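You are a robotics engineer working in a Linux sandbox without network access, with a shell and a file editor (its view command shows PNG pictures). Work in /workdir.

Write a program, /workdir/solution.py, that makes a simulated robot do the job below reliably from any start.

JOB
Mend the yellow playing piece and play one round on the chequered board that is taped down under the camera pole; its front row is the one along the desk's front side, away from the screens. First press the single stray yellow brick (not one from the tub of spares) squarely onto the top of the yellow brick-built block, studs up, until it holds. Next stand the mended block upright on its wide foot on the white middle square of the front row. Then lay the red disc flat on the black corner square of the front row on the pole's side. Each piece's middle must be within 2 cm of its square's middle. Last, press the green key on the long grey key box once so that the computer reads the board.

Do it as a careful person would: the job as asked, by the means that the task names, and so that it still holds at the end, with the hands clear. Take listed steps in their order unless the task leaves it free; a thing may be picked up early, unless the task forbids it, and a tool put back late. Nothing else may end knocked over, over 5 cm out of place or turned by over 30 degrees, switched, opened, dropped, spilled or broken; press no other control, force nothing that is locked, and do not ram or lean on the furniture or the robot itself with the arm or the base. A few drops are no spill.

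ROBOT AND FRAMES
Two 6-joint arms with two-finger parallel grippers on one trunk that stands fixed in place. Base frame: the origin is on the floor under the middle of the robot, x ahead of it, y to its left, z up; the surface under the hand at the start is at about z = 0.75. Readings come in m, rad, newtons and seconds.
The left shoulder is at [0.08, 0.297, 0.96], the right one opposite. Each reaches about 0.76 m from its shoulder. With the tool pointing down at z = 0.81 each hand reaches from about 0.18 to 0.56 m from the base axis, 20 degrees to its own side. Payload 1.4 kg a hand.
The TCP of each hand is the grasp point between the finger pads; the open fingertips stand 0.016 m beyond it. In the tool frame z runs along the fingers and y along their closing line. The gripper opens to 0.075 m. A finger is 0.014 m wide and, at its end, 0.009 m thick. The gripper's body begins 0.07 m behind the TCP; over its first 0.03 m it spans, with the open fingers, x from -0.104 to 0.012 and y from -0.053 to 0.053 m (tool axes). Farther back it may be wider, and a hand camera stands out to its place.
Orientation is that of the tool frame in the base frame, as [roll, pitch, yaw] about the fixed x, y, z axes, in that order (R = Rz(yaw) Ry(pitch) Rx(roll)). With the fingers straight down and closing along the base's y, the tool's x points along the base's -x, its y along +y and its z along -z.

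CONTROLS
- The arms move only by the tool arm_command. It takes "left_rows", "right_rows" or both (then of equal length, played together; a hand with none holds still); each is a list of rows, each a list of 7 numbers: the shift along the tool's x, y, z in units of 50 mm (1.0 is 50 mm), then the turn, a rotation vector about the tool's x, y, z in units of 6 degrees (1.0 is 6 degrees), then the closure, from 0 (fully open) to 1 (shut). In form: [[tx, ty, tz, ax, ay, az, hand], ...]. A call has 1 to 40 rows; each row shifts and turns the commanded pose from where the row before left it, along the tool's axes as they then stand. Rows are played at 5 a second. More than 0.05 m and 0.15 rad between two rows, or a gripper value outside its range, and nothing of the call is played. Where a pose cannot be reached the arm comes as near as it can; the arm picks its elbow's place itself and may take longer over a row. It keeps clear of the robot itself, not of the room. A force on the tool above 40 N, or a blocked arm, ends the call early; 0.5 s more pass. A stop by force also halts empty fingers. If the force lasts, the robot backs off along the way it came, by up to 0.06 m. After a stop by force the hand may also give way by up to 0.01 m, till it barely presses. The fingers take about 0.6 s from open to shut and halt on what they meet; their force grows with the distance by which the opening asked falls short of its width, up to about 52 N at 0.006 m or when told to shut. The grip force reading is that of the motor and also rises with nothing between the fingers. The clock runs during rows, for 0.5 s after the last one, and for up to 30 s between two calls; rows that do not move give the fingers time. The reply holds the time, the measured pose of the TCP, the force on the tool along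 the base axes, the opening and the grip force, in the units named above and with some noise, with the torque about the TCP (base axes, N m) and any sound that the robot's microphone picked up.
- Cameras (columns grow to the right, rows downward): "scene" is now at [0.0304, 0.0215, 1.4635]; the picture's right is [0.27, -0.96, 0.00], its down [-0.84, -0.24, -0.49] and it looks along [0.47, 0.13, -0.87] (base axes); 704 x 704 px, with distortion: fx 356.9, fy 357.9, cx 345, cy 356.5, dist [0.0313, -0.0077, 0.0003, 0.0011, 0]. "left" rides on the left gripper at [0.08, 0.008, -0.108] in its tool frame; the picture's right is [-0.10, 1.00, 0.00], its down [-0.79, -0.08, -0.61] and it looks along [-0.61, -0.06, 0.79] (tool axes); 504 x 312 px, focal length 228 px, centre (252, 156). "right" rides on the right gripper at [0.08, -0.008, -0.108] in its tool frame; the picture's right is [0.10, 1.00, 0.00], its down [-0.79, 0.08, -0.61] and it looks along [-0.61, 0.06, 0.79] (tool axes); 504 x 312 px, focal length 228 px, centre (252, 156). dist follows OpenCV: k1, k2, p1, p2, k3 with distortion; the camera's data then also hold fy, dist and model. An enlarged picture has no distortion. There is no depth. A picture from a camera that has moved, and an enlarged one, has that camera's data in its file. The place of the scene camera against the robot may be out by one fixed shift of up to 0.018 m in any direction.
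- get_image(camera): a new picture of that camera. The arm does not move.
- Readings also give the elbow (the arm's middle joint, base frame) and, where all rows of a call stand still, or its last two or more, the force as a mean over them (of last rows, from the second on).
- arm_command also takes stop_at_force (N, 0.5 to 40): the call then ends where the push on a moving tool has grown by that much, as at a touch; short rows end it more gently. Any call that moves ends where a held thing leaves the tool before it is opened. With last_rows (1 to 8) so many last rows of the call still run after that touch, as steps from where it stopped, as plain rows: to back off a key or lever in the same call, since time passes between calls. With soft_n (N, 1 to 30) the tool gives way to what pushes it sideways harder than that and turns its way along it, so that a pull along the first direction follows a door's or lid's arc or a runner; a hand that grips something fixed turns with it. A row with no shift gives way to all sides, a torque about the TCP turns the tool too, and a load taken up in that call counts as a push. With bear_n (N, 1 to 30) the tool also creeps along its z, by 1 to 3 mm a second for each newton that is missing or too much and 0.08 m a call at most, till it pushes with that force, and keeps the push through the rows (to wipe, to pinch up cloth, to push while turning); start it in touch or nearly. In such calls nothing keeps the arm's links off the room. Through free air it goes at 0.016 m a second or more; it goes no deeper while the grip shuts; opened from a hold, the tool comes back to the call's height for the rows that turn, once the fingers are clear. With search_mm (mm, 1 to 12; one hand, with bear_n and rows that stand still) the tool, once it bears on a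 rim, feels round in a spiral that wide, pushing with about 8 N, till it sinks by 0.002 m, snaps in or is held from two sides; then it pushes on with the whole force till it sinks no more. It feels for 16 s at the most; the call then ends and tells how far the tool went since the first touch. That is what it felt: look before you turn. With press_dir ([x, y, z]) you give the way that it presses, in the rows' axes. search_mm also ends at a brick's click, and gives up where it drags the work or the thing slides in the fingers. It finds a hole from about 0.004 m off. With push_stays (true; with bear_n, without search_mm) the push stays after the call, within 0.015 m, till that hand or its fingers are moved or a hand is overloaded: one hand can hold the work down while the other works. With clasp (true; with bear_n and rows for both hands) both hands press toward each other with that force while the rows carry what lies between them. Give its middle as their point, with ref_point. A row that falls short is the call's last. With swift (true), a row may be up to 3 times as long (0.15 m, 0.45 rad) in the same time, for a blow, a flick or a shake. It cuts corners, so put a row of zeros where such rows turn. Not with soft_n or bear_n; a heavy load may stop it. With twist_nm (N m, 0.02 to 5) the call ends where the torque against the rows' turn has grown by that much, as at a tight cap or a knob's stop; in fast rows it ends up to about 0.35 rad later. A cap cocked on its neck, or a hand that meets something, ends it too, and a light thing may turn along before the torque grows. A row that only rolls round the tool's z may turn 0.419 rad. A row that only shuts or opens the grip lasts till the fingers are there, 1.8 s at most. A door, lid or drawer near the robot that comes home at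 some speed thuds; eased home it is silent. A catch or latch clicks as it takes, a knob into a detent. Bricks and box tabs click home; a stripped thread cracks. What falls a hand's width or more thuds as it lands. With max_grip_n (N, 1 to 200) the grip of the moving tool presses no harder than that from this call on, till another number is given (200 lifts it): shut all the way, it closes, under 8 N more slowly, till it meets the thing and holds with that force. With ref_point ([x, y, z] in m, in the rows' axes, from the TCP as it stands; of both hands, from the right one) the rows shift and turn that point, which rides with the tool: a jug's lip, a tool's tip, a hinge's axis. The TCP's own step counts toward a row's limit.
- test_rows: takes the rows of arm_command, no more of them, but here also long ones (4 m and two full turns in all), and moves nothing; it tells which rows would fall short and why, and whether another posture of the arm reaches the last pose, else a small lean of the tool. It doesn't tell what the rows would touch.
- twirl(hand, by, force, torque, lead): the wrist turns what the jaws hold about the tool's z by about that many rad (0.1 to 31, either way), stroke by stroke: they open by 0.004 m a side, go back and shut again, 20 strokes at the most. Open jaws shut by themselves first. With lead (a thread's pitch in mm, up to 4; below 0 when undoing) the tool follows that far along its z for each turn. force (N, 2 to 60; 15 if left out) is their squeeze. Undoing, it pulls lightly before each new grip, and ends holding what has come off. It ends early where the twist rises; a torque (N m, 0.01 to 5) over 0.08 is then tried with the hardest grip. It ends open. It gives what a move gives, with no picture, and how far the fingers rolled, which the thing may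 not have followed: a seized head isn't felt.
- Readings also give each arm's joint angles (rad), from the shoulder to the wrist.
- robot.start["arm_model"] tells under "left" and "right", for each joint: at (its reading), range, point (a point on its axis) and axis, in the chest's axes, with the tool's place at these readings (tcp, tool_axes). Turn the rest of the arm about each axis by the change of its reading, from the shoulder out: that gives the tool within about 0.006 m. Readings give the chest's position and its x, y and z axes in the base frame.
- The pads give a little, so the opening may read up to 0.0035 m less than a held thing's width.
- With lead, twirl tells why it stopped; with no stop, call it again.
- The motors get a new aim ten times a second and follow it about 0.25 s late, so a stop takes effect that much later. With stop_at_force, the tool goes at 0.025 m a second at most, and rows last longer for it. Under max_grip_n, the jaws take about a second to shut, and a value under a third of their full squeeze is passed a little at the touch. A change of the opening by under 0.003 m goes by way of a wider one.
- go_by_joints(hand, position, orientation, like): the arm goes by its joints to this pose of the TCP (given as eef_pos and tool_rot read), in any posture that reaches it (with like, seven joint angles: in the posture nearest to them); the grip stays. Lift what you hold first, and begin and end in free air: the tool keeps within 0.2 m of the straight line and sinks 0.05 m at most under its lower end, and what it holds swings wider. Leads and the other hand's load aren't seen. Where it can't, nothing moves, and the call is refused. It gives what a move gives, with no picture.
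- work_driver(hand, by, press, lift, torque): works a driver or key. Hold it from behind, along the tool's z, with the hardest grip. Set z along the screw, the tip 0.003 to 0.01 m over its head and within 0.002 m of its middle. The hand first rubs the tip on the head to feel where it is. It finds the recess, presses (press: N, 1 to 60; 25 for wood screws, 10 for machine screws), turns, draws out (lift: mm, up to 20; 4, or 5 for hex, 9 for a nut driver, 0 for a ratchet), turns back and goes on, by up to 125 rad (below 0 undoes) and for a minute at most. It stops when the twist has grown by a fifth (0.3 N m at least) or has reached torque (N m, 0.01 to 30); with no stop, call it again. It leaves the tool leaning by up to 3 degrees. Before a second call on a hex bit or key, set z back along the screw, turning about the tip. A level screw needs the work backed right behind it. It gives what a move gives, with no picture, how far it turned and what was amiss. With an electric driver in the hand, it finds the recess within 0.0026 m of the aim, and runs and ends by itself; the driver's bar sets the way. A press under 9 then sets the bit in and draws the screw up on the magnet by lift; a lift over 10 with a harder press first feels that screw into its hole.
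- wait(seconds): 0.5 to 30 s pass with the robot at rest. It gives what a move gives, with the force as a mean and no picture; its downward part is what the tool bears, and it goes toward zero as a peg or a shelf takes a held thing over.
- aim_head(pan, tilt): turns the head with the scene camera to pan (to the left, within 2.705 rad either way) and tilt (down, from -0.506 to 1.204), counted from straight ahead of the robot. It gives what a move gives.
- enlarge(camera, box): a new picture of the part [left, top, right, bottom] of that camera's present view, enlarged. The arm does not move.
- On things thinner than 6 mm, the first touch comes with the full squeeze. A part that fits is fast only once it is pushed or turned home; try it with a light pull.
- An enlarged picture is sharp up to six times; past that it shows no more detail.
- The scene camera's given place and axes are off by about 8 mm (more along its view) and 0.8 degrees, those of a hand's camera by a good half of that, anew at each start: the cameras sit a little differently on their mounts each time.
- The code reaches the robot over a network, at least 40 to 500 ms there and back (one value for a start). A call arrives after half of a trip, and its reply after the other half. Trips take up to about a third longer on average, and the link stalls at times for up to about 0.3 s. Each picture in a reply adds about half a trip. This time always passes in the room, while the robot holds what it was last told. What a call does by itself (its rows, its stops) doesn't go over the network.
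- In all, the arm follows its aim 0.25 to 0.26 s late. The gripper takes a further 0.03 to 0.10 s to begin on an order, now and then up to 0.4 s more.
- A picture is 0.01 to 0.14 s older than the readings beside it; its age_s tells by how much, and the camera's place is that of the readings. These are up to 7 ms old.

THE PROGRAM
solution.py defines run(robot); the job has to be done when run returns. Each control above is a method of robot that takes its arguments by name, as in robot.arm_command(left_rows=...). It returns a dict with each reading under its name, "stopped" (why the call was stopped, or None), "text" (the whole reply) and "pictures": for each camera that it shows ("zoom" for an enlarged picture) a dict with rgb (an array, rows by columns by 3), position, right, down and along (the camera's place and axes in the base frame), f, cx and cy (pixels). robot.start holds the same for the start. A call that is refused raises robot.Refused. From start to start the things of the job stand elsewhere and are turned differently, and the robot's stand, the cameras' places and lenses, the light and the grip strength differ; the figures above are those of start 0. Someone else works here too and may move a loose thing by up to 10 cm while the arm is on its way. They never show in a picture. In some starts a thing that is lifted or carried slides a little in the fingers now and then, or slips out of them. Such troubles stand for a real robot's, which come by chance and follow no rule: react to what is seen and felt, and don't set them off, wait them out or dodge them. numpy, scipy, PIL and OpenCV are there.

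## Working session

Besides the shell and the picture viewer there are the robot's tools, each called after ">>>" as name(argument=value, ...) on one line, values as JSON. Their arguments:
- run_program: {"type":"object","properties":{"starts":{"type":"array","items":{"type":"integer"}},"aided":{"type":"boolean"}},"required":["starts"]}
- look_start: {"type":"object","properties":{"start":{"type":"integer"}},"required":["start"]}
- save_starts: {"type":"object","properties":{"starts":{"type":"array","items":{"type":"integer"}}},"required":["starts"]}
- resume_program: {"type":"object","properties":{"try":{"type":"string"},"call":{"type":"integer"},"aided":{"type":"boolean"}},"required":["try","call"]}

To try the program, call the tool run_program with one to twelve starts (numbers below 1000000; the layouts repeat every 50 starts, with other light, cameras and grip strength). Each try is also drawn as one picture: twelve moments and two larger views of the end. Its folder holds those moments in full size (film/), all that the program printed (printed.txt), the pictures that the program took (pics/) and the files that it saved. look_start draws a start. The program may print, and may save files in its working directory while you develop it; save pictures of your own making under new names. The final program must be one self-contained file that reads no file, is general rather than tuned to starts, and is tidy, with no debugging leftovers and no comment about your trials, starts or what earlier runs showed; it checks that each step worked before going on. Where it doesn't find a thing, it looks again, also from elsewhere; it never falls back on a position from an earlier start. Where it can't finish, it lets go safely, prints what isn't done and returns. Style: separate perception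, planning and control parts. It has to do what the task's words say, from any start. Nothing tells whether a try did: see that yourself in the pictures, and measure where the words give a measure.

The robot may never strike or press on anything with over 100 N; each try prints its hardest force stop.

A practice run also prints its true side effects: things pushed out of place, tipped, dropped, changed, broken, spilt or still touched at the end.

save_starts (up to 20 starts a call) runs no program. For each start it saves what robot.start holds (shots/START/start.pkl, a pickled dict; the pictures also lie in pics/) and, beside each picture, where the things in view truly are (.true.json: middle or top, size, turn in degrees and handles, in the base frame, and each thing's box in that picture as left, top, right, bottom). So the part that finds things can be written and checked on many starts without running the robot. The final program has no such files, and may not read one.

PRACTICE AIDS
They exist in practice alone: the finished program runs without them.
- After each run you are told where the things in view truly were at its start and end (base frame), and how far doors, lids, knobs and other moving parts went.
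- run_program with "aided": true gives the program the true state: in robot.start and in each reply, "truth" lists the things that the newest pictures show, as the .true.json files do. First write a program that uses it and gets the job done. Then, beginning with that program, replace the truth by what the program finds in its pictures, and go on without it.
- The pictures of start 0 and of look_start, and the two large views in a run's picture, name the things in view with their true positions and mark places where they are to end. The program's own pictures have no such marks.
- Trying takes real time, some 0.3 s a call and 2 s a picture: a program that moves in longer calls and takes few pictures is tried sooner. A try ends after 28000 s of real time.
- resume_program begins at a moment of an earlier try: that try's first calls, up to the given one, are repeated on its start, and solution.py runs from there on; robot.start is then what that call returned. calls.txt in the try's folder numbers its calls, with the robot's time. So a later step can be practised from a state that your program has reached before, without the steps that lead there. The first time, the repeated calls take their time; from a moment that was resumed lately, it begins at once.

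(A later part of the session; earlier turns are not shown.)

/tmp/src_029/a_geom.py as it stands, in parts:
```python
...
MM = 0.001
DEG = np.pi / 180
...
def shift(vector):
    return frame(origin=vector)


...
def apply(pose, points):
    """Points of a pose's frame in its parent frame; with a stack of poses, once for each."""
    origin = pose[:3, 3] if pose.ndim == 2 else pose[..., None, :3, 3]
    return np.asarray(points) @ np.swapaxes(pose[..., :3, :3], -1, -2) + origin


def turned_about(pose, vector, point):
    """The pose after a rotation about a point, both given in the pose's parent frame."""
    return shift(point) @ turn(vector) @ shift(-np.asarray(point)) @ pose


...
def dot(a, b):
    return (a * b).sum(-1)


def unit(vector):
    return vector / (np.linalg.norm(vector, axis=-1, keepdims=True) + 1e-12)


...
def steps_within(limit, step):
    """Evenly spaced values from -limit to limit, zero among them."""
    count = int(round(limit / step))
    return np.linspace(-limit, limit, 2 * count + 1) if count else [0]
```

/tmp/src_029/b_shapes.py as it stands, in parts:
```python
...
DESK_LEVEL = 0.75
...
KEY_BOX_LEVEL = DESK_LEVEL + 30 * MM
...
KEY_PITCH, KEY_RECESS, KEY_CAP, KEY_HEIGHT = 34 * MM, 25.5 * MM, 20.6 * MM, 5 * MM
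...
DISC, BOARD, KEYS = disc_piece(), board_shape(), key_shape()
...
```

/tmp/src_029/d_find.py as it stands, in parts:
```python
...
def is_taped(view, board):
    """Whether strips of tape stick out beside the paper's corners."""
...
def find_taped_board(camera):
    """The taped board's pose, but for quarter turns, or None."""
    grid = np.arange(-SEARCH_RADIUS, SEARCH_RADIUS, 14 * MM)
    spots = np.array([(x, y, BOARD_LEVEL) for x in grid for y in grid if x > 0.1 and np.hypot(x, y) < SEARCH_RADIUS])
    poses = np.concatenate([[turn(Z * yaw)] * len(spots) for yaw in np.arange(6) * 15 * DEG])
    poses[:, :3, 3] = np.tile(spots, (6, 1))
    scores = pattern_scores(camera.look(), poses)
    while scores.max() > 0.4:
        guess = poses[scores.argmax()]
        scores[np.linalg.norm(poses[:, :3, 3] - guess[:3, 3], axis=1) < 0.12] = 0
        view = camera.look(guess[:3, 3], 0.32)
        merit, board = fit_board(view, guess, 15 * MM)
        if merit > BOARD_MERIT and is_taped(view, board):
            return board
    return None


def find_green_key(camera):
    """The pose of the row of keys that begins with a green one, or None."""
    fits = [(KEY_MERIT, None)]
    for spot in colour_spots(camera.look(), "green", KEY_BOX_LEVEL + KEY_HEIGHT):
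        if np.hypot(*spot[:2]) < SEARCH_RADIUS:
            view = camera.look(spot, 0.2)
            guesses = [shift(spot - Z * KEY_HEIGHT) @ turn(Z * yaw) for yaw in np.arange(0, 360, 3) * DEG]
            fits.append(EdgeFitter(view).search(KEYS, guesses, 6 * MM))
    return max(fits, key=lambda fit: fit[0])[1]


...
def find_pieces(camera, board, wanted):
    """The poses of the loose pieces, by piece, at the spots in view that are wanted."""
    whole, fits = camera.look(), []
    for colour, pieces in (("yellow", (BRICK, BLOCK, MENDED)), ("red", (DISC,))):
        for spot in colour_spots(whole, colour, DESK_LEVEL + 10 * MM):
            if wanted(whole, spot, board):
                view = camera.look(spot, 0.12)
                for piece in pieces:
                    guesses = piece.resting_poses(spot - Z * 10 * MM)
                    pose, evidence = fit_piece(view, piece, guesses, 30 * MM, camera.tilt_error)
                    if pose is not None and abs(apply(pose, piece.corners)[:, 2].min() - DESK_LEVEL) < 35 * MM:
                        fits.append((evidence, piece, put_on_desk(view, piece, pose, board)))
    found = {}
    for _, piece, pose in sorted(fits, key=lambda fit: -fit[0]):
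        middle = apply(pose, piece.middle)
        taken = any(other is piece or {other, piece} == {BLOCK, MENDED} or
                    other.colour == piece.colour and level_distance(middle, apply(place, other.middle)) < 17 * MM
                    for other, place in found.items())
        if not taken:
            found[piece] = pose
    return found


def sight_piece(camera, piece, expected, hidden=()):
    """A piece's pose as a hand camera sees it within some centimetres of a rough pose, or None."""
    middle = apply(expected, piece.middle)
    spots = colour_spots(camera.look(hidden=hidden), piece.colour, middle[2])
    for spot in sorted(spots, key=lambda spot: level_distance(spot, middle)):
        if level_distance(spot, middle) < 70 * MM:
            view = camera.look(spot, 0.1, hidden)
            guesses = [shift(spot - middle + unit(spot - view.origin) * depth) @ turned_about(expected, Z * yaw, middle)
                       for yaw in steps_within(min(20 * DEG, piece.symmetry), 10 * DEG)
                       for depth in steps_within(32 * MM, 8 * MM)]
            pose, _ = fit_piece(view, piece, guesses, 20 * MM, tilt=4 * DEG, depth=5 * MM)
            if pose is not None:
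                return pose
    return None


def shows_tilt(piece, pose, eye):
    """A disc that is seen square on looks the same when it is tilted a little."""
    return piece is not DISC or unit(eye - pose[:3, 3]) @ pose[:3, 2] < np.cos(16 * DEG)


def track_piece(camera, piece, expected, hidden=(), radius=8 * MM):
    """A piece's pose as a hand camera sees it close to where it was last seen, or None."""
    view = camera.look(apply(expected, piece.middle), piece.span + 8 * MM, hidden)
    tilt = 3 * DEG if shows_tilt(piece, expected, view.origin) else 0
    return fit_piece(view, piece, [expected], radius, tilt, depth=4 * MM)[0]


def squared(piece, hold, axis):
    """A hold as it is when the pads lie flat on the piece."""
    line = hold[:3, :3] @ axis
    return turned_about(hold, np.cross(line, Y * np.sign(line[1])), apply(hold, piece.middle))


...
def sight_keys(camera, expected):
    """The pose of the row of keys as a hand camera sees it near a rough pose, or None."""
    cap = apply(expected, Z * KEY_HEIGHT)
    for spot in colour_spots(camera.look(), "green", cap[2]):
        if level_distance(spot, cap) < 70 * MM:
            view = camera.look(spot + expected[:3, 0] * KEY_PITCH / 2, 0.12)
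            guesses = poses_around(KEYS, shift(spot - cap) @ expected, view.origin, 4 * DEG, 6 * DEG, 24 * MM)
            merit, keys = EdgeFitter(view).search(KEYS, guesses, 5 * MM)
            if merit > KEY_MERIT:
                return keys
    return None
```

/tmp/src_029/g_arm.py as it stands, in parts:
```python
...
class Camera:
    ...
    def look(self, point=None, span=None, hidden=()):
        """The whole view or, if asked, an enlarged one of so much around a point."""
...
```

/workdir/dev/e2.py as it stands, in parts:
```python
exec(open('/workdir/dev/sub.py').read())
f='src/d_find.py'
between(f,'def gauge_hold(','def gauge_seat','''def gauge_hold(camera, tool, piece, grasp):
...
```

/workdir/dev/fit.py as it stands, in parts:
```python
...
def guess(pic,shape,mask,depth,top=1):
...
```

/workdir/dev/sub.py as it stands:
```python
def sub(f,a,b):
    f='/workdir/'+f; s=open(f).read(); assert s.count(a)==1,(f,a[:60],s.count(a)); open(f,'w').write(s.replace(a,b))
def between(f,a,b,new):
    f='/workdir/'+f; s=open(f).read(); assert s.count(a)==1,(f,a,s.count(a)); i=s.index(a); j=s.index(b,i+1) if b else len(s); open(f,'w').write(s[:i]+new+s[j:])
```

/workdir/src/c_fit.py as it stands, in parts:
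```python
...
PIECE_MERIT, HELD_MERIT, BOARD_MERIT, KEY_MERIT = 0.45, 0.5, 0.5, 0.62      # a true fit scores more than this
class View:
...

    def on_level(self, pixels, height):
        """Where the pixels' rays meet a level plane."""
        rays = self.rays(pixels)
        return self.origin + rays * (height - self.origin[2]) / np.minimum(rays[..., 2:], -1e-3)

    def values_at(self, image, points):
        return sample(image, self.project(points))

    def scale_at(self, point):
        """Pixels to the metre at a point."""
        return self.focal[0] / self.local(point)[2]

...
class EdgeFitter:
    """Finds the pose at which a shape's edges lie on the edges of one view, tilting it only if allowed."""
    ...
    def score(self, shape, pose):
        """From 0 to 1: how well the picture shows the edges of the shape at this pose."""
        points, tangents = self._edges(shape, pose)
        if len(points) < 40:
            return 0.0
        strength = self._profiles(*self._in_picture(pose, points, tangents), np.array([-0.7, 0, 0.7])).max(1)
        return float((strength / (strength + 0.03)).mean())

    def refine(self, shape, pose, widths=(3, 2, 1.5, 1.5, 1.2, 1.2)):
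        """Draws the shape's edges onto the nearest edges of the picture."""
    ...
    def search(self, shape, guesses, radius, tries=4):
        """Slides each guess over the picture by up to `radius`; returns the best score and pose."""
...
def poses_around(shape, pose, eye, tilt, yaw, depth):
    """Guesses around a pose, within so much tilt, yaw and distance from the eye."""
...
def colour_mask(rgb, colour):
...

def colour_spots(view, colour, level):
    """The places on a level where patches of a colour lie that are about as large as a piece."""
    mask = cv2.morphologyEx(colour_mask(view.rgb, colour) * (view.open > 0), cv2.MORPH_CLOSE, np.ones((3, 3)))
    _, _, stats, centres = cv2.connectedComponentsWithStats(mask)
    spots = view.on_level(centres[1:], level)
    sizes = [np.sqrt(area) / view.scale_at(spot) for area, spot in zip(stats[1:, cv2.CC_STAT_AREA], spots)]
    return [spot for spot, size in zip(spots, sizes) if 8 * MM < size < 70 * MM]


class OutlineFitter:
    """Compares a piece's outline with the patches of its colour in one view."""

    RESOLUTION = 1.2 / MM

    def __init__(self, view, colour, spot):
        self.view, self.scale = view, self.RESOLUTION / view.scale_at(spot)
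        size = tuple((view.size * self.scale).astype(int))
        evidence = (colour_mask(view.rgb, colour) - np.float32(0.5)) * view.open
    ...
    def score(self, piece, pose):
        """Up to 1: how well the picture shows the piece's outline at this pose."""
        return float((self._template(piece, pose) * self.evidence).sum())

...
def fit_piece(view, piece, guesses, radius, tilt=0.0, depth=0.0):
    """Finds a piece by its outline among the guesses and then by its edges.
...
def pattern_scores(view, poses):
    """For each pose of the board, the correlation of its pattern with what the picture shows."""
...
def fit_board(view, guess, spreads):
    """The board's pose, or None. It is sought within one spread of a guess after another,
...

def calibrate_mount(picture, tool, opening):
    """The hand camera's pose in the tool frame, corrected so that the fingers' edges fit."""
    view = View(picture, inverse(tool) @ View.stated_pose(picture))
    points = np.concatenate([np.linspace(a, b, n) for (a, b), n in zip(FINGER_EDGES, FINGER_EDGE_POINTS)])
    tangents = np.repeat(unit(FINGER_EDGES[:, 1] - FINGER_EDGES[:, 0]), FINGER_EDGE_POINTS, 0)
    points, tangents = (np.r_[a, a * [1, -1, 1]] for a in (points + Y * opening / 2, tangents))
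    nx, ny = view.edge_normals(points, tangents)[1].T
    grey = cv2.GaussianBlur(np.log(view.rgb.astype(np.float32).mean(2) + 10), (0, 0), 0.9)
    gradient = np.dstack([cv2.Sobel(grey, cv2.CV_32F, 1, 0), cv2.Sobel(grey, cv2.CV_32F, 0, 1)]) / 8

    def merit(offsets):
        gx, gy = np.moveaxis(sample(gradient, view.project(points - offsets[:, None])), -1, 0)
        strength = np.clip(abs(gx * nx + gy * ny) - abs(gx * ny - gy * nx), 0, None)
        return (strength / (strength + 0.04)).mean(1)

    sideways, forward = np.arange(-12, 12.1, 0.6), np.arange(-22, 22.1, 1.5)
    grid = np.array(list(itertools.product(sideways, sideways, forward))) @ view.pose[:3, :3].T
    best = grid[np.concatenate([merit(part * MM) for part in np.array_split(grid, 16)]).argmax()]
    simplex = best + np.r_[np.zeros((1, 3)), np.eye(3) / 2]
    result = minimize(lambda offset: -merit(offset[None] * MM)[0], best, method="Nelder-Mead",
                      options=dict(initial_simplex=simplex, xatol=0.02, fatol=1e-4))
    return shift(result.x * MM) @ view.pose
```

```bash
cd /workdir; cat dev/logx.py dev/mk.sh dev/sub.py dev/tr.sh dev/ld.py; ls dev; ls runs; ls shots | head -80
```

```text
# appended to the program for development only
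import pickle as _pk, time as _tm, sys as _sys, builtins as _bi, traceback as _tb
np.set_printoptions(precision=1,suppress=True,linewidth=200)
LOG=[]; _F=open('trace.txt','w'); _ST={}
def tr(*a): _bi.print(*a,file=_F,flush=True)
def print(*a): _bi.print(*a); tr('PRINT',*a)
def desc(T): return np.r_[T[:3,3]*1e3,np.degrees([-T[1,2],T[0,2],heading(T[:3,0])])]
def mmdeg(d): return np.r_[d[:3]*1e3,np.degrees(d[3:])]
def _who(k=2,n=3):
    f=_sys._getframe(k); o=[]
    while f and len(o)<n:
        if f.f_code.co_name not in('follow','move','act','look','<lambda>','w','<genexpr>'): o.append(f.f_code.co_name)
        f=f.f_back
    return '<'.join(o)
_act=Link.act
def act(self,control,**k):
    r=_act(self,control,**k); LOG.append(dict(kind='move',control=control,args=k,r={a:b for a,b in r.items() if a not in('pictures','truth','arm_model')})); _ST['n']=_ST.get('n',0)+1
    a=_sys._getframe(1).f_locals.get('self')
    if isinstance(a,Arm): tr('  m%d %s %s t%.0f'%(_ST['n'],a.side[0],_who(2,2),r['time']),a.pose[:3,3]*1e3,'F%.1f op%.1f'%(a.force,a.opening*1e3),r['stopped'] or '',r.get('heard') or '',' '.join(x[x.find('(row'):] for x in r['text'].split('\n') if 'out of reach' in x))
    elif r.get('heard'): tr('HEARD',r['heard'])
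    if r.get('heard') or r['stopped']: _bi.print('t%.0f'%r['time'],_who(2,2),r.get('heard') or '',(r['stopped'] or '')[:80])
    return r
Link.act=act
_pic=Link.picture
def picture(self,*a):
    _ST["n"]=_ST.get("n",0)+1
    r=self.robot.get_image(camera=a[0]) if len(a)<2 or a[1] is None else self.robot.enlarge(camera=a[0],box=[float(e) for e in a[1]])
    if r.get("heard"): tr("HEARD in picture",r["heard"])
    return r["pictures"][a[0] if len(a)<2 or a[1] is None else "zoom"]
Link.picture=picture
_look=Camera.look
def look(self,*a,**k):
    v=_look(self,*a,**k); d=dict(v.__dict__); d['open']=np.packbits(v.open>0); d['rgb']=cv2.imencode('.png',v.rgb)[1]
    arm=getattr(self,'arm',None)
    LOG.append(dict(kind='pic',i=sum(l['kind']=='pic' for l in LOG),cam=self.name,tag=_who(2,1),view=d,tool=arm and arm.pose,opening=arm and arm.opening,time=self.link.readings['time'],fits=[],calls=[],at=a[:2])); v.log=LOG[-1]; return v
Camera.look=look
def _name(s): return [k for k,v in globals().items() if v is s][0]
def _note(view,shape,s,T,what):
    if hasattr(view,'log'):
        view.log['fits'].append((s,T,_name(shape),view.project(apply(T,shape.visible_edges(T,view.origin)[0])))); tr(' p%d %s %s %s %.2f'%(view.log['i'],view.log['tag'],what,_name(shape),s),desc(T))
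_fp=fit_piece
def fit_piece(view,piece,*a,**k):
    _ST['in']=[]; T,e=_fp(view,piece,*a,**k); c=_ST.pop('in'); view.log['calls'].append(('fit_piece',_name(piece),a,k))
    if T is None: tr(' p%d %s %s NONE'%(view.log['i'],view.log['tag'],_name(piece)),['%.2f'%x for x,_ in c])
    else: _note(view,piece,[x for x,t in c if t is T][0],T,'e%.0f o%.2f up%.1f'%(e,OutlineFitter(view,piece.colour,T[:3,3]).score(piece,T),T[2,2]))
    return T,e
_fb=fit_board
def fit_board(view,*a):
    s,T=_fb(view,*a); view.log['calls'].append(('fit_board','BOARD',a,{})); _note(view,BOARD,s,T,'board'); return s,T
_search=EdgeFitter.search
def search(self,shape,*a,**k):
    s,T=_search(self,shape,*a,**k)
    if 'in' in _ST: _ST['in'].append((s,T))
    else: self.view.log['calls'].append(('search',_name(shape),a,k)); _note(self.view,shape,s,T,'edges')
    return s,T
EdgeFitter.search=search
def _wrap(name,show):
    f=globals()[name]
    def w(*a,**k):
        r=f(*a,**k); tr(name,None if r is None else show(r)); return r
    globals()[name]=w
_wrap('gauge_hold',lambda H:desc(FINGERS_DOWN@H)); _wrap('find_pole',lambda p:p*1e3); _wrap('is_taped',str)
_wrap('find_pieces',lambda d:'; '.join('%s %s'%(p.name,desc(T)) for p,T in d.items()))
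_wrap('plan_transfer',lambda t:'%s %s m%.2f w%.0f hold %s goal %s'%(t.piece.name,t.side,t.merit,t.grasp.width*1e3,desc(FINGERS_DOWN@t.grasp.hold)[3:],desc(t.goal)))
_wrap('calibrate_mount',lambda T:T[:3,3]*1e3); _wrap('facing_front',desc)
_run=run
def run(robot):
    t0=_tm.process_time()
    try: _run(robot)
    except Exception: tr(_tb.format_exc()); raise
    finally: tr('cpu %.0f'%(_tm.process_time()-t0)); _pk.dump(dict(log=LOG,start=robot.start),open('log.pkl','wb'))
_wrap('gauge_seat',lambda r:mmdeg(r[1]))
_press=Arm.press
def press(self,*a):
    m=_sys._getframe(1).f_locals.get('self'); r=_press(self,*a)
    if isinstance(m,Mender):
        tr('LOADED w%.0f F%.1f/%.1f'%(m.carrier.grasp.width*1e3,self.force,self.free_force),'corr',mmdeg(m.correction),'SNAP' if self.link.heard('snap') else ''); gauge_seat(self.camera,m.carrier.pose,m.block,m.seat)
    return r
Arm.press=press
#!/bin/bash
# mk.sh [experiment] : builds solution.py (with the logger)
cd /workdir; cat src/*.py ${1:+dev/rs.py dev/$1} dev/logx.py > solution.py; python3 -c "import ast;ast.parse(open('solution.py').read())"
def sub(f,a,b):
    f='/workdir/'+f; s=open(f).read(); assert s.count(a)==1,(f,a[:60],s.count(a)); open(f,'w').write(s.replace(a,b))
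def between(f,a,b,new):
    f='/workdir/'+f; s=open(f).read(); assert s.count(a)==1,(f,a,s.count(a)); i=s.index(a); j=s.index(b,i+1) if b else len(s); open(f,'w').write(s[:i]+new+s[j:])
#!/bin/bash
# tr.sh run[:start] [grep -v pattern]
r=${1%%:*}; s=${1#*:}; [ "$s" = "$1" ] && s='*'
for d in /workdir/runs/$(printf %03d $r)_start$s; do echo "== $d"; grep -Ev "${2:-^  m}" $d/trace.txt | sed 's/  */ /g; s/\[ /[/g' | cut -c1-${3:-170}; done
import sys,pickle,glob,time; sys.path.insert(0,'/workdir/dev')
exec(''.join(open(f).read() for f in sorted(glob.glob('/workdir/src/*.py'))))
from mont import mont; from lay import layout
np.set_printoptions(precision=1,suppress=True,linewidth=220)
def desc(T): return np.r_[T[:3,3]*1e3,np.degrees([-T[1,2],T[0,2],heading(T[:3,0])])]
def mmdeg(d): return np.r_[d[:3]*1e3,np.degrees(d[3:])]
def start(i): return pickle.load(open(f'/workdir/shots/{i}/start.pkl','rb'))
def runlog(n,s='*'): return pickle.load(open(sorted(glob.glob('/workdir/runs/%03d_start%s'%(n,s)))[0]+'/log.pkl','rb'))
def mkview(l):
    v=View.__new__(View); v.__dict__.update(l['view'])
    if v.rgb.ndim<3: v.rgb=cv2.imdecode(v.rgb,1); v.open=np.unpackbits(v.open)[:v.size.prod()].reshape(v.size[::-1]).astype(np.float32)
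    if not hasattr(v,'open'): v.open=np.ones(v.size[::-1],np.float32)
    return v
def pics(D): return [l for l in D['log'] if l['kind']=='pic']
def over(v,S,T,s=1.0,im=None):
    im=cv2.resize(v.rgb,None,fx=s,fy=s,interpolation=cv2.INTER_CUBIC) if im is None else im
    for u in v.project(apply(T,S.visible_edges(T,v.origin)[0])): cv2.circle(im,tuple(np.round(((u+.5)*s-.5)*16).astype(int)),8,(255,0,255),-1,cv2.LINE_AA,4)
    return im
__pycache__
an1.py
an2.py
an3.py
e1.py
e2.py
exp.py
fing.py
fing2.py
fing3.py
finger.pkl
fit.py
fit2.py
kin.py
lay.py
ld.py
lib.py
logx.py
m1.png
m2.png
mk.sh
mont.py
pl.py
reg.py
rp.py
rs.py
seat.py
seat.sh
sub.py
summ.py
t1.py
t10.py
t11.py
t12.py
t13.py
t14.py
t15.py
t16.py
t17.py
t18.py
t19.py
t2.py
t20.py
t3.py
t4.py
t5.py
t6.py
t7.py
t8.py
t9.py
tr.sh
v.py
w.py
x0.py
x1.py
x2.py
x20.py
x21.py
x3.py
x4.py
x5.py
x6.py
003_start0
004_start0
005_start0
006_start0
007_start0
008_start0
009_start0
010_start0
011_start0
011_start1
011_start25
012_start0
012_start25
013_start0
014_start11
014_start23
015_start0
015_start11
015_start23
015_start27
015_start30
015_start38
016_start0
017_start0
018_start0
019_start0
020_start0
021_start0
022_start0
022_start2
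022_start3
022_start4
023_start1
023_start2
023_start3
023_start4
024_start34
025_start11
025_start13
025_start2
025_start23
025_start34
025_start5
025_start6
025_start7
026_start10
026_start12
026_start14
026_start15
026_start19
026_start24
026_start27
026_start30
026_start34
026_start38
026_start8
026_start9
027_start16
027_start17
027_start18
027_start19
027_start27
027_start34
027_start51
027_start52
027_start57
027_start63
028_start11
029_start20
029_start21
029_start22
029_start25
029_start26
029_start27
029_start28
029_start29
029_start31
029_start32
029_start33
029_start51
0
1
10
11
12
13
14
15
16
17
18
19
2
20
21
22
23
24
25
26
27
28
29
3
30
31
32
33
34
35
36
37
38
39
4
5
6
7
8
9
```

```bash
cd /workdir; diff /tmp/src_029/c_fit.py src/c_fit.py; diff -rq /tmp/src_029 src; cat dev/t19.py; echo ------; cat dev/t20.py; echo -----; cat dev/reg.py; echo ----; cat dev/t5.py; ls /tmp/*.pkl; ls shots/0 shots/0/pics
```

```text
307,318c307,323
< def fit_board(view, pose, spread):
<     """The merit and pose of the board, searched within about `spread` of a guess."""
<     scatter = np.random.default_rng(0).normal(size=(6000, 6)) * np.r_[[spread] * 3, [3 * DEG] * 3]
<     for share in (1, 0.5, 0.3, 0.15):
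<         poses = np.repeat(pose[None], len(scatter), 0)
<         poses[1:, :3, :3] = Rotation.from_rotvec(scatter[1:, 3:] * share).as_matrix() @ pose[:3, :3]
<         poses[1:, :3, 3] += scatter[1:, :3] * share
<         best = poses[np.argsort(-pattern_scores(view, poses))[:5]]
<         pose = displaced(pose, np.mean([difference(other, pose) for other in best], 0))
<     edges = EdgeFitter(view)
<     pose = edges.refine(BOARD, pose, widths=(8, 6, 4, 3, 2, 1.5, 1.2))
<     return min(edges.score(BOARD, pose), pattern_scores(view, pose[None])[0]), pose
---
> def fit_board(view, guess, spreads):
>     """The board's pose, or None. It is sought within one spread of a guess after another,
>     as if the camera were shifted by about that much and turned by about 10 degrees to 6 cm."""
>     edges, random = EdgeFitter(view), np.random.default_rng(0)
>     for spread in spreads:
>         pose, scatter = guess, random.normal(size=(6000, 6)) * [1, 1, 0.5, 3, 3, 3] * spread
>         scatter[0] = 0
>         for share in (1, 0.5, 0.3, 0.15):
>             turns = Rotation.from_rotvec(scatter[:, 3:] * share).as_matrix()
>             poses = np.repeat(pose[None], len(scatter), 0)
>             poses[:, :3, :3] = turns @ pose[:3, :3]
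>             poses[:, :3, 3] = view.origin + turns @ (pose[:3, 3] - view.origin) + scatter[:, :3] * share
>             pose = poses[pattern_scores(view, poses).argmax()]
>         pose = edges.refine(BOARD, pose, widths=(8, 6, 4, 3, 2, 1.5, 1.2))
>         if min(edges.score(BOARD, pose), pattern_scores(view, pose[None])[0]) > BOARD_MERIT:
>             return pose
>     return None
Files /tmp/src_029/c_fit.py and src/c_fit.py differ
exec(open('/workdir/dev/ld.py').read())
C=[]
for d in sorted(glob.glob('runs/02[679]_*')):
    P=pics(pickle.load(open(d+'/log.pkl','rb')))
    for l in P:
        if l['tag']=='place' and l['calls'] and l['calls'][0][2][1]>0.01:
            g=l['calls'][0][2][0]; s,T=l['fits'][0][:2]; C.append((d[5:],l['i'],l,g,s,T))
pickle.dump(C,open('/tmp/boards.pkl','wb'))
E=[];F=[]
for n,i,l,g,s,T in C:
    eye=l['view']['origin']; e=mmdeg(difference(T,g)); back=turned_about(T,-difference(T,g)[3:],eye); f=(back[:3,3]-g[:3,3])*1e3
    if s>0.5: E.append(e); F.append(f)
    if s<0.8 or np.linalg.norm(e[:3])>24: print(n,i,'%.2f'%s,e,f,'eye h %.0f'%((eye[2]-T[2,3])*1e3))
E=np.array(E);F=np.array(F); print(len(E),'rms',np.sqrt((E**2).mean(0)),'max',abs(E).max(0),'about the eye rms',np.sqrt((F**2).mean(0)),abs(F).max(0))
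------
exec(open('/workdir/dev/ld.py').read())
C=pickle.load(open('/tmp/boards.pkl','rb')); A={(c[0],c[1]):c for c in C}
def one(k):
    n,i,l,g,s,T=C[k]; v=mkview(l); r=np.random.default_rng(k); out=[]
    if s<0.5: T=A['029_start32',64][5]
    for j in range(4):
        e=r.normal(size=6)*[.014,.014,.004,2.8*DEG,2.8*DEG,2.8*DEG]*1.5; G=g if j==0 else shift(e[:3])@turned_about(T,e[3:],v.origin)
        B=fit_board(v,G,np.array([15,20,25,30,30])*MM); d=0 if B is None else level_distance(apply(B,-X*SQUARE[0]),apply(T,-X*SQUARE[0])); o=0 if B is None else 1 if d<4*MM else 2
        out.append(o)
        if o!=1: print(n,i,j,o,'%.0f'%(d*1e3),mmdeg(e))
    return out
from multiprocessing import Pool
t=time.time()
with Pool(2) as p: R=np.concatenate(p.map(one,range(len(C)),1))
print(np.bincount(R,minlength=3),time.time()-t)
-----
# reg.py dirs... : replays the logged fit_piece calls and lists those whose outcome differs from the logged one
exec(open('/workdir/dev/ld.py').read())
from multiprocessing import Pool
def one(d):
    out=[]; n=0
    for l in pics(pickle.load(open(d+'/log.pkl','rb'))):
        if l['tag'] in('gauge_seat','gauge_hold'): continue
        v=None
        for what,name,a,kw in l['calls']:
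            if what!='fit_piece': continue
            v=v or mkview(l); piece=globals()[name]; T,e=fit_piece(v,piece,*a,**kw); n+=1
            old=[f for f in l['fits'] if f[2]==name]; O=old[-1][1] if old else None
            if (T is None)!=(O is None): out.append('%s p%d %s %s %s -> %s'%(d[5:],l['i'],l['tag'],name,None if O is None else '%.2f'%old[-1][0],None if T is None else 'e%.0f'%e))
            elif T is not None:
                du=np.linalg.norm(v.project(T[:3,3])-v.project(O[:3,3]))/v.scale_at(T[:3,3]); dd=np.linalg.norm(T[:3,3]-O[:3,3])
                if du>2*MM or (dd>5*MM and l['cam']!='scene'): out.append('%s p%d %s %s moved %.1f %.1f'%(d[5:],l['i'],l['tag'],name,du*1e3,dd*1e3))
    return n,out
if __name__=='__main__':
    cv2.setNumThreads(1)
    with Pool(4) as p: R=p.map(one,sys.argv[1:],1)
    print(sum(n for n,_ in R)); print('\n'.join(x for _,o in R for x in o))
----
exec(open('/workdir/dev/ld.py').read())
def scene(i):
    T=layout(i); c=lambda n:np.array(T[n].get('centre',T[n].get('top')),float); yaw=lambda n:turn(Z*T[n]['yaw']*DEG)
    at=lambda n,z:shift([*c(n)[:2],z])
    board=at('front centre square',BOARD_LEVEL)@yaw('front centre square')@turn(Z*np.pi/2)@shift(X*SQUARE[0])
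    keys=at('read key',KEY_BOX_LEVEL)@yaw('front centre square') if 'read key' in T else board@shift([-0.039,-0.307,0.027])@turn(-Z*np.pi/2)
    return board,keys,{BRICK:at('top brick',.75)@yaw('top brick'),BLOCK:at('middle brick',.75)@yaw('middle brick'),DISC:at('disc',.75)}
def lay(i):
    S=start(i); L=Layout({s:Chain(S,s) for s in('left','right')}); L.board,L.keys,L.pieces=scene(i); L.pole=np.array([0,-0.145,0]); return L
def show(L,t):
    if t is None: return 'NONE'
    tool=L.pieces[t.piece]@inverse(t.grasp.hold)
    return '%s %s%.2f w%.0f l%.0f'%(t.piece.name[:2],t.side[0],t.merit,t.grasp.width*1e3,np.degrees(np.arcsin(tool[2,0]))*-1)
def one(i):
    L=lay(i); o='%2d'%i; t0=time.process_time()
    for piece in (BRICK,MENDED,DISC):
        o+=' |'
        for k in range(3):
            t,final=L.next_transfer(piece)
            if not final: d=L.to_goal(piece); o+=' (%s)'%(d and '%.2f'%d.merit)
            o+=' '+show(L,t)+('' if final else ' >')
            if t is None: break
            L.tried[t.piece].append(t); L=L.after(t)
            if final: break
        if piece is BRICK: L.pieces[MENDED]=L.pieces.pop(BLOCK); L.pieces.pop(BRICK)
    return o+' t%.0f'%(time.process_time()-t0)
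if __name__=='__main__':
    from multiprocessing import Pool
    with Pool(2) as p: print('\n'.join(p.map(one,[int(a) for a in sys.argv[1:]] or range(40),1)))
/tmp/boards.pkl
shots/0:
pics
start.pkl

shots/0/pics:
000_left.json
000_left.png
000_left.true.json
000_right.json
000_right.png
000_right.true.json
000_scene.json
000_scene.png
000_scene.true.json
```

```bash
cd /workdir; dev/tr.sh 29:22 | head -120
```

```text
== /workdir/runs/029_start22
calibrate_mount [80.7 8.7 -102.1]
calibrate_mount [78.1 -9.6 -110.1]
 p1 find_taped_board board BOARD 0.93 [585.7 125.5 747.8 0.7 0.6 0.3]
is_taped True
 p3 find_green_key edges KEYS 0.51 [756.7 -396.4 782.8 0.9 -15.1 91.2]
 p4 find_green_key edges KEYS 0.85 [557.7 -190.3 776.8 -1. 1.9 -90.6]
facing_front [593.5 116.4 753. 0. 0. 0.3]
find_pole [-0. -140. -0.]
 p7 find_pieces e119 o0.88 up1.0 BRICK 0.73 [328.6 184.1 740.7 0. -0. 90.3]
 p7 find_pieces BLOCK NONE ['0.37', '0.61', '0.28', '0.27']
 p7 find_pieces MENDED NONE ['0.34', '0.39', '0.32', '0.28']
 p8 find_pieces BRICK NONE ['0.66', '0.58', '0.65', '0.65']
 p8 find_pieces e278 o0.93 up1.0 BLOCK 0.72 [241.5 78.2 740.3 0. 0. 5.8]
 p8 find_pieces e154 o0.73 up1.0 MENDED 0.63 [241.6 78.7 729.9 0. 0. 6. ]
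 p9 find_pieces DISC NONE []
 p10 find_pieces DISC NONE []
 p11 find_pieces e81 o0.93 up1.0 DISC 0.90 [359.4 -7.8 757.2 -0. -0. 0. ]
find_pieces block [238.7 77.1 750. -0. -0. 5.8]; brick [324.9 181.7 750. 0. 0. 90.3]; disc [362.6 -7.9 750. -0. 0. 0. ]
plan_transfer brick left m1.19 w32 hold [0. -0. 90.] goal [238.7 77.1 778.8 -0. -0. 5.8]
 p13 sight_piece e108 o0.92 up1.0 BRICK 0.72 [320. 177.7 750.5 1.4 -1.8 90.2]
 p14 track_piece e111 o0.89 up1.0 BRICK 0.73 [320.1 177.5 749.5 0.3 -2.5 89.9]
 p15 track_piece e108 o0.89 up1.0 BRICK 0.72 [319.8 177.4 749.4 0.3 -2.5 89.8]
 p16 gauge_hold edges BRICK 0.69 [316.4 178.1 783.7 0.2 1.2 90. ]
 p16 gauge_hold e65 o0.93 up1.0 BRICK 0.59 [314.4 177.9 785.7 -1.1 8.4 88.9]
gauge_hold [1.5 -0.1 -19.7 -0. 2.2 90. ]
 p17 gauge_hold edges BRICK 0.65 [239.6 69.1 799.3 -2.3 0.2 7.1]
 p17 gauge_hold BRICK NONE ['0.65', '0.49']
gauge_hold [2. 0.1 -20.1 -0. -0.5 90. ]
 p19 sight_piece e254 o0.95 up1.0 BLOCK 0.73 [231.5 69.9 752.6 -1.6 -0.5 5.3]
 p20 gauge_hold edges BRICK 0.68 [232. 70.5 794.2 -1.8 -0.6 6.1]
 p20 gauge_hold BRICK NONE ['0.68', '0.48', '0.47']
gauge_hold [2.1 0.1 -20.1 0. -0.4 90. ]
 p21 track_piece e189 o0.95 up1.0 BLOCK 0.69 [231.5 69.6 751.6 -1.5 -0.6 5.1]
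 p22 track_piece e202 o0.94 up1.0 BLOCK 0.71 [231.2 69.9 751.4 -1.6 -0.9 5.2]
 p23 gauge_seat edges BRICK 0.64 [232.5 67.4 778.4 -1.9 -1.7 6.3]
 p23 gauge_seat e212 o0.95 up1.0 BLOCK 0.73 [232.3 68.3 751.1 -2.1 -0.4 5. ]
gauge_seat [0.4 -0.1 1.3 0. -1.3 1.2]
LOADED w32 F14.4/2.0 corr [-0.2 0. 0. 0. 0. -0.5] SNAP
 p24 gauge_seat edges BRICK 0.62 [231.6 66.5 775.7 -2.2 -1.9 6.5]
 p24 gauge_seat e201 o0.95 up1.0 BLOCK 0.71 [230.9 67.8 749.9 -2.8 0.1 4.6]
gauge_seat [0.7 0.2 1.3 0.4 -2. 1.8]
 p25 gauge_hold edges BRICK 0.65 [230.2 71. 791.3 -1.2 0.6 4.7]
 p25 gauge_hold BRICK NONE ['0.65', '0.48', '0.49']
gauge_hold [2.3 -0.1 -20.3 -0. -0.8 90. ]
 p26 track_piece BLOCK NONE ['0.46']
PRINT Setback: the block is not where it was
 p28 find_pieces BRICK NONE ['0.63', '0.66', '0.61', '0.69']
 p28 find_pieces BLOCK NONE ['0.57', '0.47', '0.41', '0.38']
 p28 find_pieces e268 o0.90 up1.0 MENDED 0.69 [327.4 183.2 741.3 -0. -0. 90.4]
 p29 find_pieces DISC NONE []
 p30 find_pieces DISC NONE []
 p31 find_pieces e81 o0.93 up1.0 DISC 0.90 [359.3 -7.8 757.4 -0. -0. 0. ]
find_pieces mended block [323.9 180.9 750. -0. 0. 90.4]; disc [362.6 -7.9 750. 0. 0. 0. ]
plan_transfer brick left m0.71 w16 hold [-0. -0. -180.] goal [323.9 180.9 778.8 -0. 0. 90.4]
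plan_transfer block left m0.47 w16 hold [-0. -0. -180.] goal [273.8 64.5 750. -0. 0. 90.4]
plan_transfer brick left m0.53 w16 hold [-0. -0. -180.] goal [273.8 64.5 750. -0. 0. 90.4]
plan_transfer brick left m1.20 w16 hold [-0. -0. -180.] goal [273.8 64.5 778.8 -0. 0. 90.4]
plan_transfer brick left m1.20 w16 hold [-0. -0. -180.] goal [323.9 180.9 778.8 -0. 0. 90.4]
 p33 sight_piece BRICK NONE ['0.56']
PRINT Setback: the brick is not where it was
 p35 find_pieces BRICK NONE ['0.63', '0.66', '0.61', '0.69']
 p35 find_pieces BLOCK NONE ['0.57', '0.48', '0.41', '0.37']
 p35 find_pieces e267 o0.90 up1.0 MENDED 0.69 [327.4 183.1 741.4 -0. -0. 90.4]
 p36 find_pieces DISC NONE []
 p37 find_pieces e81 o0.93 up1.0 DISC 0.90 [359.5 -7.8 756.9 -0. -0. -0. ]
find_pieces mended block [323.9 180.9 750. 0. 0. 90.4]; disc [362.6 -7.9 750. -0. 0. -0. ]
plan_transfer brick left m0.71 w16 hold [0. -0. -0.] goal [323.9 180.9 778.8 0. 0. -89.6]
plan_transfer block left m0.47 w32 hold [0. 0. 90.] goal [273.8 64.5 750. 0. -0. 0.4]
plan_transfer brick left m0.53 w16 hold [0. -0. -0.] goal [273.8 64.5 750. -0. -0. -89.6]
plan_transfer brick left m1.10 w32 hold [0. 0. 90.] goal [273.8 64.5 778.8 0. -0. 0.4]
plan_transfer brick left m1.20 w16 hold [0. -0. 0.] goal [323.9 180.9 778.8 0. 0. -89.6]
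 p39 sight_piece BRICK NONE ['0.49', '0.43']
PRINT Setback: the brick is not where it was
 p41 find_pieces BRICK NONE ['0.62', '0.66', '0.61', '0.69']
 p41 find_pieces BLOCK NONE ['0.58', '0.47', '0.41', '0.37']
 p41 find_pieces e267 o0.90 up1.0 MENDED 0.69 [327.4 183.1 741.4 -0. -0. 90.4]
 p42 find_pieces DISC NONE []
 p43 find_pieces e80 o0.93 up1.0 DISC 0.90 [359.1 -7.7 758. -0. -0. 0.1]
find_pieces mended block [323.9 180.9 750. -0. 0. 90.4]; disc [362.7 -7.8 750. 0. 0. 0.1]
plan_transfer brick left m0.61 w16 hold [0. -0. -0.] goal [323.9 180.9 778.8 -0. 0. -89.6]
plan_transfer block left m0.47 w32 hold [0. 0. 90.] goal [273.8 64.5 750. 0. -0. 0.4]
plan_transfer brick left m0.43 w16 hold [0. -0. -0.] goal [273.8 64.5 750. -0. -0. -89.6]
plan_transfer brick left m1.10 w32 hold [0. 0. 90.] goal [273.8 64.5 778.8 0. -0. 0.4]
plan_transfer brick left m1.16 w32 hold [-0. -9.9 -90. ] goal [323.9 180.9 778.8 -0. 0. -89.6]
 p45 sight_piece e131 o0.71 up1.0 BLOCK 0.67 [318.8 177.3 760.3 0.8 -1.2 90. ]
 p46 track_piece e118 o0.71 up1.0 BLOCK 0.67 [319.5 178.4 759.1 2.5 -0.5 92.8]
 p47 track_piece BLOCK NONE ['0.63']
PRINT Setback: the block is not where it was
 p49 find_pieces BRICK NONE ['0.67', '0.61', '0.63', '0.70']
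 p49 find_pieces BLOCK NONE ['0.58', '0.45', '0.60', '0.39']
 p49 find_pieces e264 o0.93 up1.0 MENDED 0.70 [327.7 183.4 740.5 -0. -0. 90.3]
 p50 find_pieces DISC NONE []
 p51 find_pieces DISC NONE []
 p52 find_pieces e80 o0.93 up1.0 DISC 0.90 [359.5 -7.8 757. -0. -0. -0.1]
find_pieces mended block [323.9 181. 750. -0. 0. 90.3]; disc [362.6 -7.9 750. -0. 0. -0.1]
plan_transfer brick left m0.61 w16 hold [0. -0. -0.] goal [323.9 181. 778.8 -0. 0. -89.7]
plan_transfer block left m0.47 w16 hold [-0. 0. -180.] goal [273.8 64.5 750. -0. 0. 90.3]
plan_transfer brick left m0.43 w32 hold [0. 0. 90.] goal [273.8 64.5 750. 0. -0. 0.3]
plan_transfer brick left m1.10 w16 hold [-0. 0. -180.] goal [273.8 64.5 778.8 -0. 0. 90.3]
plan_transfer brick left m1.10 w32 hold [0. 0. 90.] goal [323.9 181. 778.8 -0. 0. 90.3]
 p54 sight_piece BLOCK NONE ['0.58']
PRINT Setback: the block is not where it was
 p56 find_pieces BRICK NONE ['0.66', '0.63', '0.61', '0.69']
 p56 find_pieces BLOCK NONE ['0.57', '0.48', '0.41', '0.37']
 p56 find_pieces e267 o0.95 up1.0 MENDED 0.69 [327.4 183.2 741.2 -0. -0. 90.4]
 p57 find_pieces DISC NONE []
 p58 find_pieces e80 o0.93 up1.0 DISC 0.90 [359.6 -7.8 756.8 -0. -0. -0. ]
find_pieces mended block [323.9 180.9 750. -0. 0. 90.4]; disc [362.6 -7.9 750. 0. 0. -0. ]
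plan_transfer brick left m0.61 w16 hold [0. -0. -0.] goal [323.9 180.9 778.8 -0. 0. -89.6]
plan_transfer block left m0.47 w16 hold [0. -0. -0.] goal [273.8 64.5 750. -0. -0. -89.6]
plan_transfer brick left m0.43 w16 hold [0. -0. -0.] goal [273.8 64.5 750. -0. -0. -89.6]
plan_transfer brick left m1.10 w16 hold [-0. 0. -180.] goal [273.8 64.5 778.8 -0. -0. 90.4]
plan_transfer brick left m1.16 w32 hold [-0. -9.9 -90. ] goal [323.9 180.9 778.8 -0. 0. -89.6]
 p60 sight_piece BLOCK NONE ['0.59']
PRINT Setback: the block is not where it was
 p62 find_pieces BRICK NONE ['0.63', '0.66', '0.61', '0.69']
 p62 find_pieces BLOCK NONE ['0.57', '0.47', '0.41', '0.37']
 p62 find_pieces e277 o0.96 up1.0 MENDED 0.69 [327.4 183.2 741.3 -0. -0. 90.4]
 p63 find_pieces DISC NONE []
```

```bash
cd /workdir; cat > /tmp/e1.py <<'EOF'
exec(open('/workdir/dev/sub.py').read())
between('src/c_fit.py','def fit_board(','def calibrate_mount','''def fit_board(view, guess, spreads):
    """The board's pose, or None. It is sought among poses scattered around a guess, by one spread after another."""
    edges, random = EdgeFitter(view), np.random.default_rng(0)
    pivot = guess[:3, 3] + 0.2 * unit(view.origin - guess[:3, 3])
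    for spread in spreads:
        pose, scatter = guess, random.normal(size=(6000, 6)) * [1, 1, 0.5, 3, 3, 3] * spread
        scatter[0] = 0
        for share in (1, 0.5, 0.3, 0.15):
            turns = Rotation.from_rotvec(scatter[:, 3:] * share).as_matrix()
            poses = np.repeat(pose[None], len(scatter), 0)
            poses[:, :3, :3] = turns @ pose[:3, :3]
            poses[:, :3, 3] = pivot + turns @ (pose[:3, 3] - pivot) + scatter[:, :3] * share
            pose = poses[pattern_scores(view, poses).argmax()]
        pose = edges.refine(BOARD, pose, widths=(8, 6, 4, 3, 2, 1.5, 1.2))
        if min(edges.score(BOARD, pose), pattern_scores(view, pose[None])[0]) > BOARD_MERIT:
            return pose
    return None


''')
sub('src/d_find.py','''        merit, board = fit_board(view, guess, 15 * MM)
        if merit > BOARD_MERIT and is_taped(view, board):''','''        board = fit_board(view, guess, (15 * MM, 20 * MM))
        if board is not None and is_taped(view, board):''')
# rays
between('src/c_fit.py','    def on_level(','    def values_at','''    def on_rays(self, pixels, point, weights):
        """The spots on the pixels' rays that are nearest to a point, the axes counting as the weights say."""
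        rays = self.rays(pixels)
        distances = dot(rays * weights, (point - self.origin) * weights) / (dot(rays * weights, rays * weights) + 1e-9)
        return self.origin + rays * np.maximum(distances, MM)[:, None]

''')
between('src/c_fit.py','def colour_spots(','class OutlineFitter','''def colour_spots(view, colour, point, weights=Z):
    """The places of the patches of a colour that are about as large as a piece, by default on a point's level."""
    mask = cv2.morphologyEx(colour_mask(view.rgb, colour) * (view.open > 0), cv2.MORPH_CLOSE, np.ones((3, 3)))
    _, _, stats, centres = cv2.connectedComponentsWithStats(mask)
    spots = view.on_rays(centres[1:], point, weights)
    sizes = [np.sqrt(area) / view.scale_at(spot) for area, spot in zip(stats[1:, cv2.CC_STAT_AREA], spots)]
    return [spot for spot, size in zip(spots, sizes) if 8 * MM < size < 70 * MM]


''')
sub('src/d_find.py','"green", KEY_BOX_LEVEL + KEY_HEIGHT)','"green", Z * (KEY_BOX_LEVEL + KEY_HEIGHT))')
sub('src/d_find.py','colour_spots(whole, colour, DESK_LEVEL + 10 * MM)','colour_spots(whole, colour, Z * (DESK_LEVEL + 10 * MM))')
between('src/d_find.py','def sight_piece(','def shows_tilt','''def spots_near(view, colour, point):
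    """The patches of a colour near a point whose height is known better than its place, the nearest first."""
    weights = np.array([1, 1, 4])
    remoteness = lambda spot: np.linalg.norm((spot - point) * weights)
    return sorted((spot for spot in colour_spots(view, colour, point, weights) if remoteness(spot) < 80 * MM),
                  key=remoteness)


def sight_piece(camera, piece, expected, hidden=()):
    """A piece's pose as a hand camera sees it within some centimetres of a rough pose, or None."""
    middle = apply(expected, piece.middle)
    for spot in spots_near(camera.look(hidden=hidden), piece.colour, middle):
        view = camera.look(spot, 0.1, hidden)
        guesses = [shift(spot - middle + unit(spot - view.origin) * depth) @ turned_about(expected, Z * yaw, middle)
                   for yaw in steps_within(min(20 * DEG, piece.symmetry), 10 * DEG)
                   for depth in steps_within(32 * MM, 8 * MM)]
        pose, _ = fit_piece(view, piece, guesses, 20 * MM, tilt=4 * DEG, depth=5 * MM)
        if pose is not None:
            return pose
    return None


''')
between('src/d_find.py','    for spot in colour_spots(camera.look(), "green", cap[2]):',None,'''    for spot in spots_near(camera.look(), "green", cap):
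        view = camera.look(spot + expected[:3, 0] * KEY_PITCH / 2, 0.12)
        guesses = poses_around(KEYS, shift(spot - cap) @ expected, view.origin, 4 * DEG, 6 * DEG, 24 * MM)
        merit, keys = EdgeFitter(view).search(KEYS, guesses, 5 * MM)
        if merit > KEY_MERIT:
            return keys
    return None
''')
between('src/d_find.py','def track_piece(','def squared','''def track_piece(camera, piece, guesses, hidden=()):
    """A piece's pose as a hand camera sees it close to one of the poses that it should have, or None."""
    middles = apply(np.array(guesses), [piece.middle])[:, 0]
    view = camera.look(middles.mean(0), piece.span + 8 * MM + np.ptp(middles[:, 2]) / 2, hidden)
    tilt = 3 * DEG if shows_tilt(piece, guesses[0], view.origin) else 0
    fits = [fit_piece(view, piece, [guess], 8 * MM, tilt, depth=4 * MM) for guess in guesses]
    return max(fits, key=lambda fit: fit[1])[0]


''')
EOF
python3 /tmp/e1.py; dev/tr.sh 29:32 | grep -n -B6 -A3 "Setback" | head -60; dev/tr.sh 29:33 | head -40
```

```text
81- p47 track_piece e185 o0.90 up1.0 MENDED 0.77 [384.2 190.3 751.8 -4.7 -3.9 148.8]
82- p48 gauge_hold edges MENDED 0.71 [381.7 191.1 786.2 -4.3 -3.2 147.6]
83-gauge_hold [-19.7 -0.1 -24.1 -0. 43.4 90. ]
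84- p49 gauge_hold edges MENDED 0.76 [652. 10. 794.2 -0.2 0. 57.9]
85-gauge_hold [-20.5 -0.1 -23.2 -0. 43.5 90. ]
86- p50 place board BOARD 0.08 [662.7 -56.2 767.5 -0.4 -2.1 -46. ]
87:PRINT Setback: the hand camera does not see the board
88- p52 find_pieces BRICK NONE ['0.60', '0.67', '0.68', '0.64']
89- p52 find_pieces BLOCK NONE ['0.58', '0.43', '0.51', '0.44']
90- p52 find_pieces e211 o0.90 up1.0 MENDED 0.66 [381.3 227.5 752.9 0. 0. 149.3]
91- p53 find_pieces e79 o0.91 up1.0 DISC 0.89 [469.7 18.1 765.8 0. -0. -0.1]
92-find_pieces mended block [382.7 228.4 750. -0. -0. 149.3]; disc [479.4 18.5 750. 0. 0. -0.1]
93-plan_transfer mended block left m0.67 w16 hold [0. 43.9 180. ] goal [654.5 12.9 753. -0. 0. 149.2]
94-plan_transfer mended block left m1.05 w16 hold [-0. -0. 180.] goal [331.2 54.1 750. -0. 0. 59.3]
95-plan_transfer mended block left m0.68 w16 hold [-0. 43.9 180. ] goal [654.5 12.9 753. -0. 0. 149.2]
96:PRINT Setback: the mended block is not where it was
97- p56 find_pieces BRICK NONE ['0.60', '0.67', '0.67', '0.65']
98- p56 find_pieces BLOCK NONE ['0.58', '0.43', '0.51', '0.42']
99- p56 find_pieces e225 o0.92 up1.0 MENDED 0.66 [380.6 224.4 752.3 0. 0. 151.4]
== /workdir/runs/029_start33
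calibrate_mount [81.1 6.6 -105.1]
calibrate_mount [79.1 -9.7 -105.3]
 p1 find_taped_board board BOARD 0.92 [593.2 160. 729.6 -0.4 0.8 0.9]
is_taped True
 p3 find_green_key edges KEYS 0.47 [738.8 -339.1 801.4 4.8 -2.5 89.7]
 p4 find_green_key edges KEYS 0.85 [560.6 -142.4 777.9 -0.8 1.6 -89.7]
facing_front [594. 164.7 753. -0. 0. 0.9]
find_pole [-0. -146. -0.]
 p7 find_pieces e135 o0.89 up1.0 BRICK 0.75 [327.1 229.1 743.3 0. -0. 90.9]
 p7 find_pieces BLOCK NONE ['0.37', '0.29', '0.47', '0.26']
 p7 find_pieces MENDED NONE ['0.33', '0.28', '0.37', '0.31']
 p8 find_pieces BRICK NONE ['0.61', '0.51', '0.46', '0.65']
 p8 find_pieces e164 o0.95 up1.0 BLOCK 0.65 [267.3 190.6 745.8 0. -0. 131.4]
 p8 find_pieces e167 o0.84 up1.0 MENDED 0.63 [266.9 190.3 737.4 -0. -0. 131.7]
 p9 find_pieces DISC NONE []
 p10 find_pieces e81 o0.94 up1.0 DISC 0.89 [259.9 -38.7 758.3 0. -0. -0. ]
find_pieces mended block [262.8 187. 750. -0. -0. 131.7]; brick [324.4 227.1 750. -0. 0. 90.9]; disc [262.5 -39.2 750. -0. -0. -0. ]
plan_transfer brick left m0.69 w16 hold [-0. -0. -180.] goal [262.8 187. 778.8 -0. -0. 131.7]
plan_transfer block left m0.53 w16 hold [-0. -9.9 -180. ] goal [344.9 110.6 750. 0. -0. -138.3]
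plan_transfer brick left m0.63 w32 hold [-0. 0. 90.] goal [344.9 110.6 750. -0. -0. 131.7]
plan_transfer brick left m1.17 w16 hold [-0. -0. -180.] goal [344.9 110.6 778.8 0. -0. -138.3]
plan_transfer brick left m1.17 w16 hold [-0. -0. -180.] goal [262.8 187. 778.8 -0. -0. 131.7]
 p12 sight_piece BRICK NONE ['0.68']
 p13 sight_piece BRICK NONE ['0.47']
PRINT Setback: the brick is not where it was
 p15 find_pieces e132 o0.89 up1.0 BRICK 0.75 [327.1 229.2 743.2 0. -0. 91. ]
 p15 find_pieces BLOCK NONE ['0.37', '0.30', '0.28', '0.26']
 p15 find_pieces MENDED NONE ['0.36', '0.28', '0.33', '0.28']
 p16 find_pieces BRICK NONE ['0.56', '0.60', '0.51', '0.65']
 p16 find_pieces e156 o0.93 up1.0 BLOCK 0.64 [266.9 190.2 746.7 -0. -0. 131.3]
 p16 find_pieces e161 o0.84 up1.0 MENDED 0.62 [266.9 190.3 737.3 -0. -0. 131.7]
 p17 find_pieces DISC NONE []
 p18 find_pieces e78 o0.95 up1.0 DISC 0.89 [260.1 -38.6 758.1 0. -0. -0. ]
find_pieces mended block [262.7 186.9 750. -0. -0. 131.7]; brick [324.4 227. 750. -0. 0. 91. ]; disc [262.6 -39.1 750. -0. 0. -0. ]
plan_transfer brick left m0.69 w16 hold [-0. -0. -180.] goal [262.7 186.9 778.8 -0. -0. 131.7]
plan_transfer block left m0.53 w16 hold [-0. -9.9 -180. ] goal [344.9 110.6 750. 0. -0. -138.3]
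plan_transfer brick left m0.63 w16 hold [-0. -0. -180.] goal [344.9 110.6 750. 0. -0. -138.3]
plan_transfer brick left m1.17 w16 hold [-0. -0. -180.] goal [344.9 110.6 778.8 0. -0. -138.3]
plan_transfer brick left m1.17 w16 hold [-0. -0. -180.] goal [262.7 186.9 778.8 -0. -0. 131.7]
```

```bash
cd /workdir; time python3 dev/t20.py
```

```text
[  0 263   1] 116.8039333820343
real	1m58.173s
user	3m25.708s
sys	0m23.360s
```

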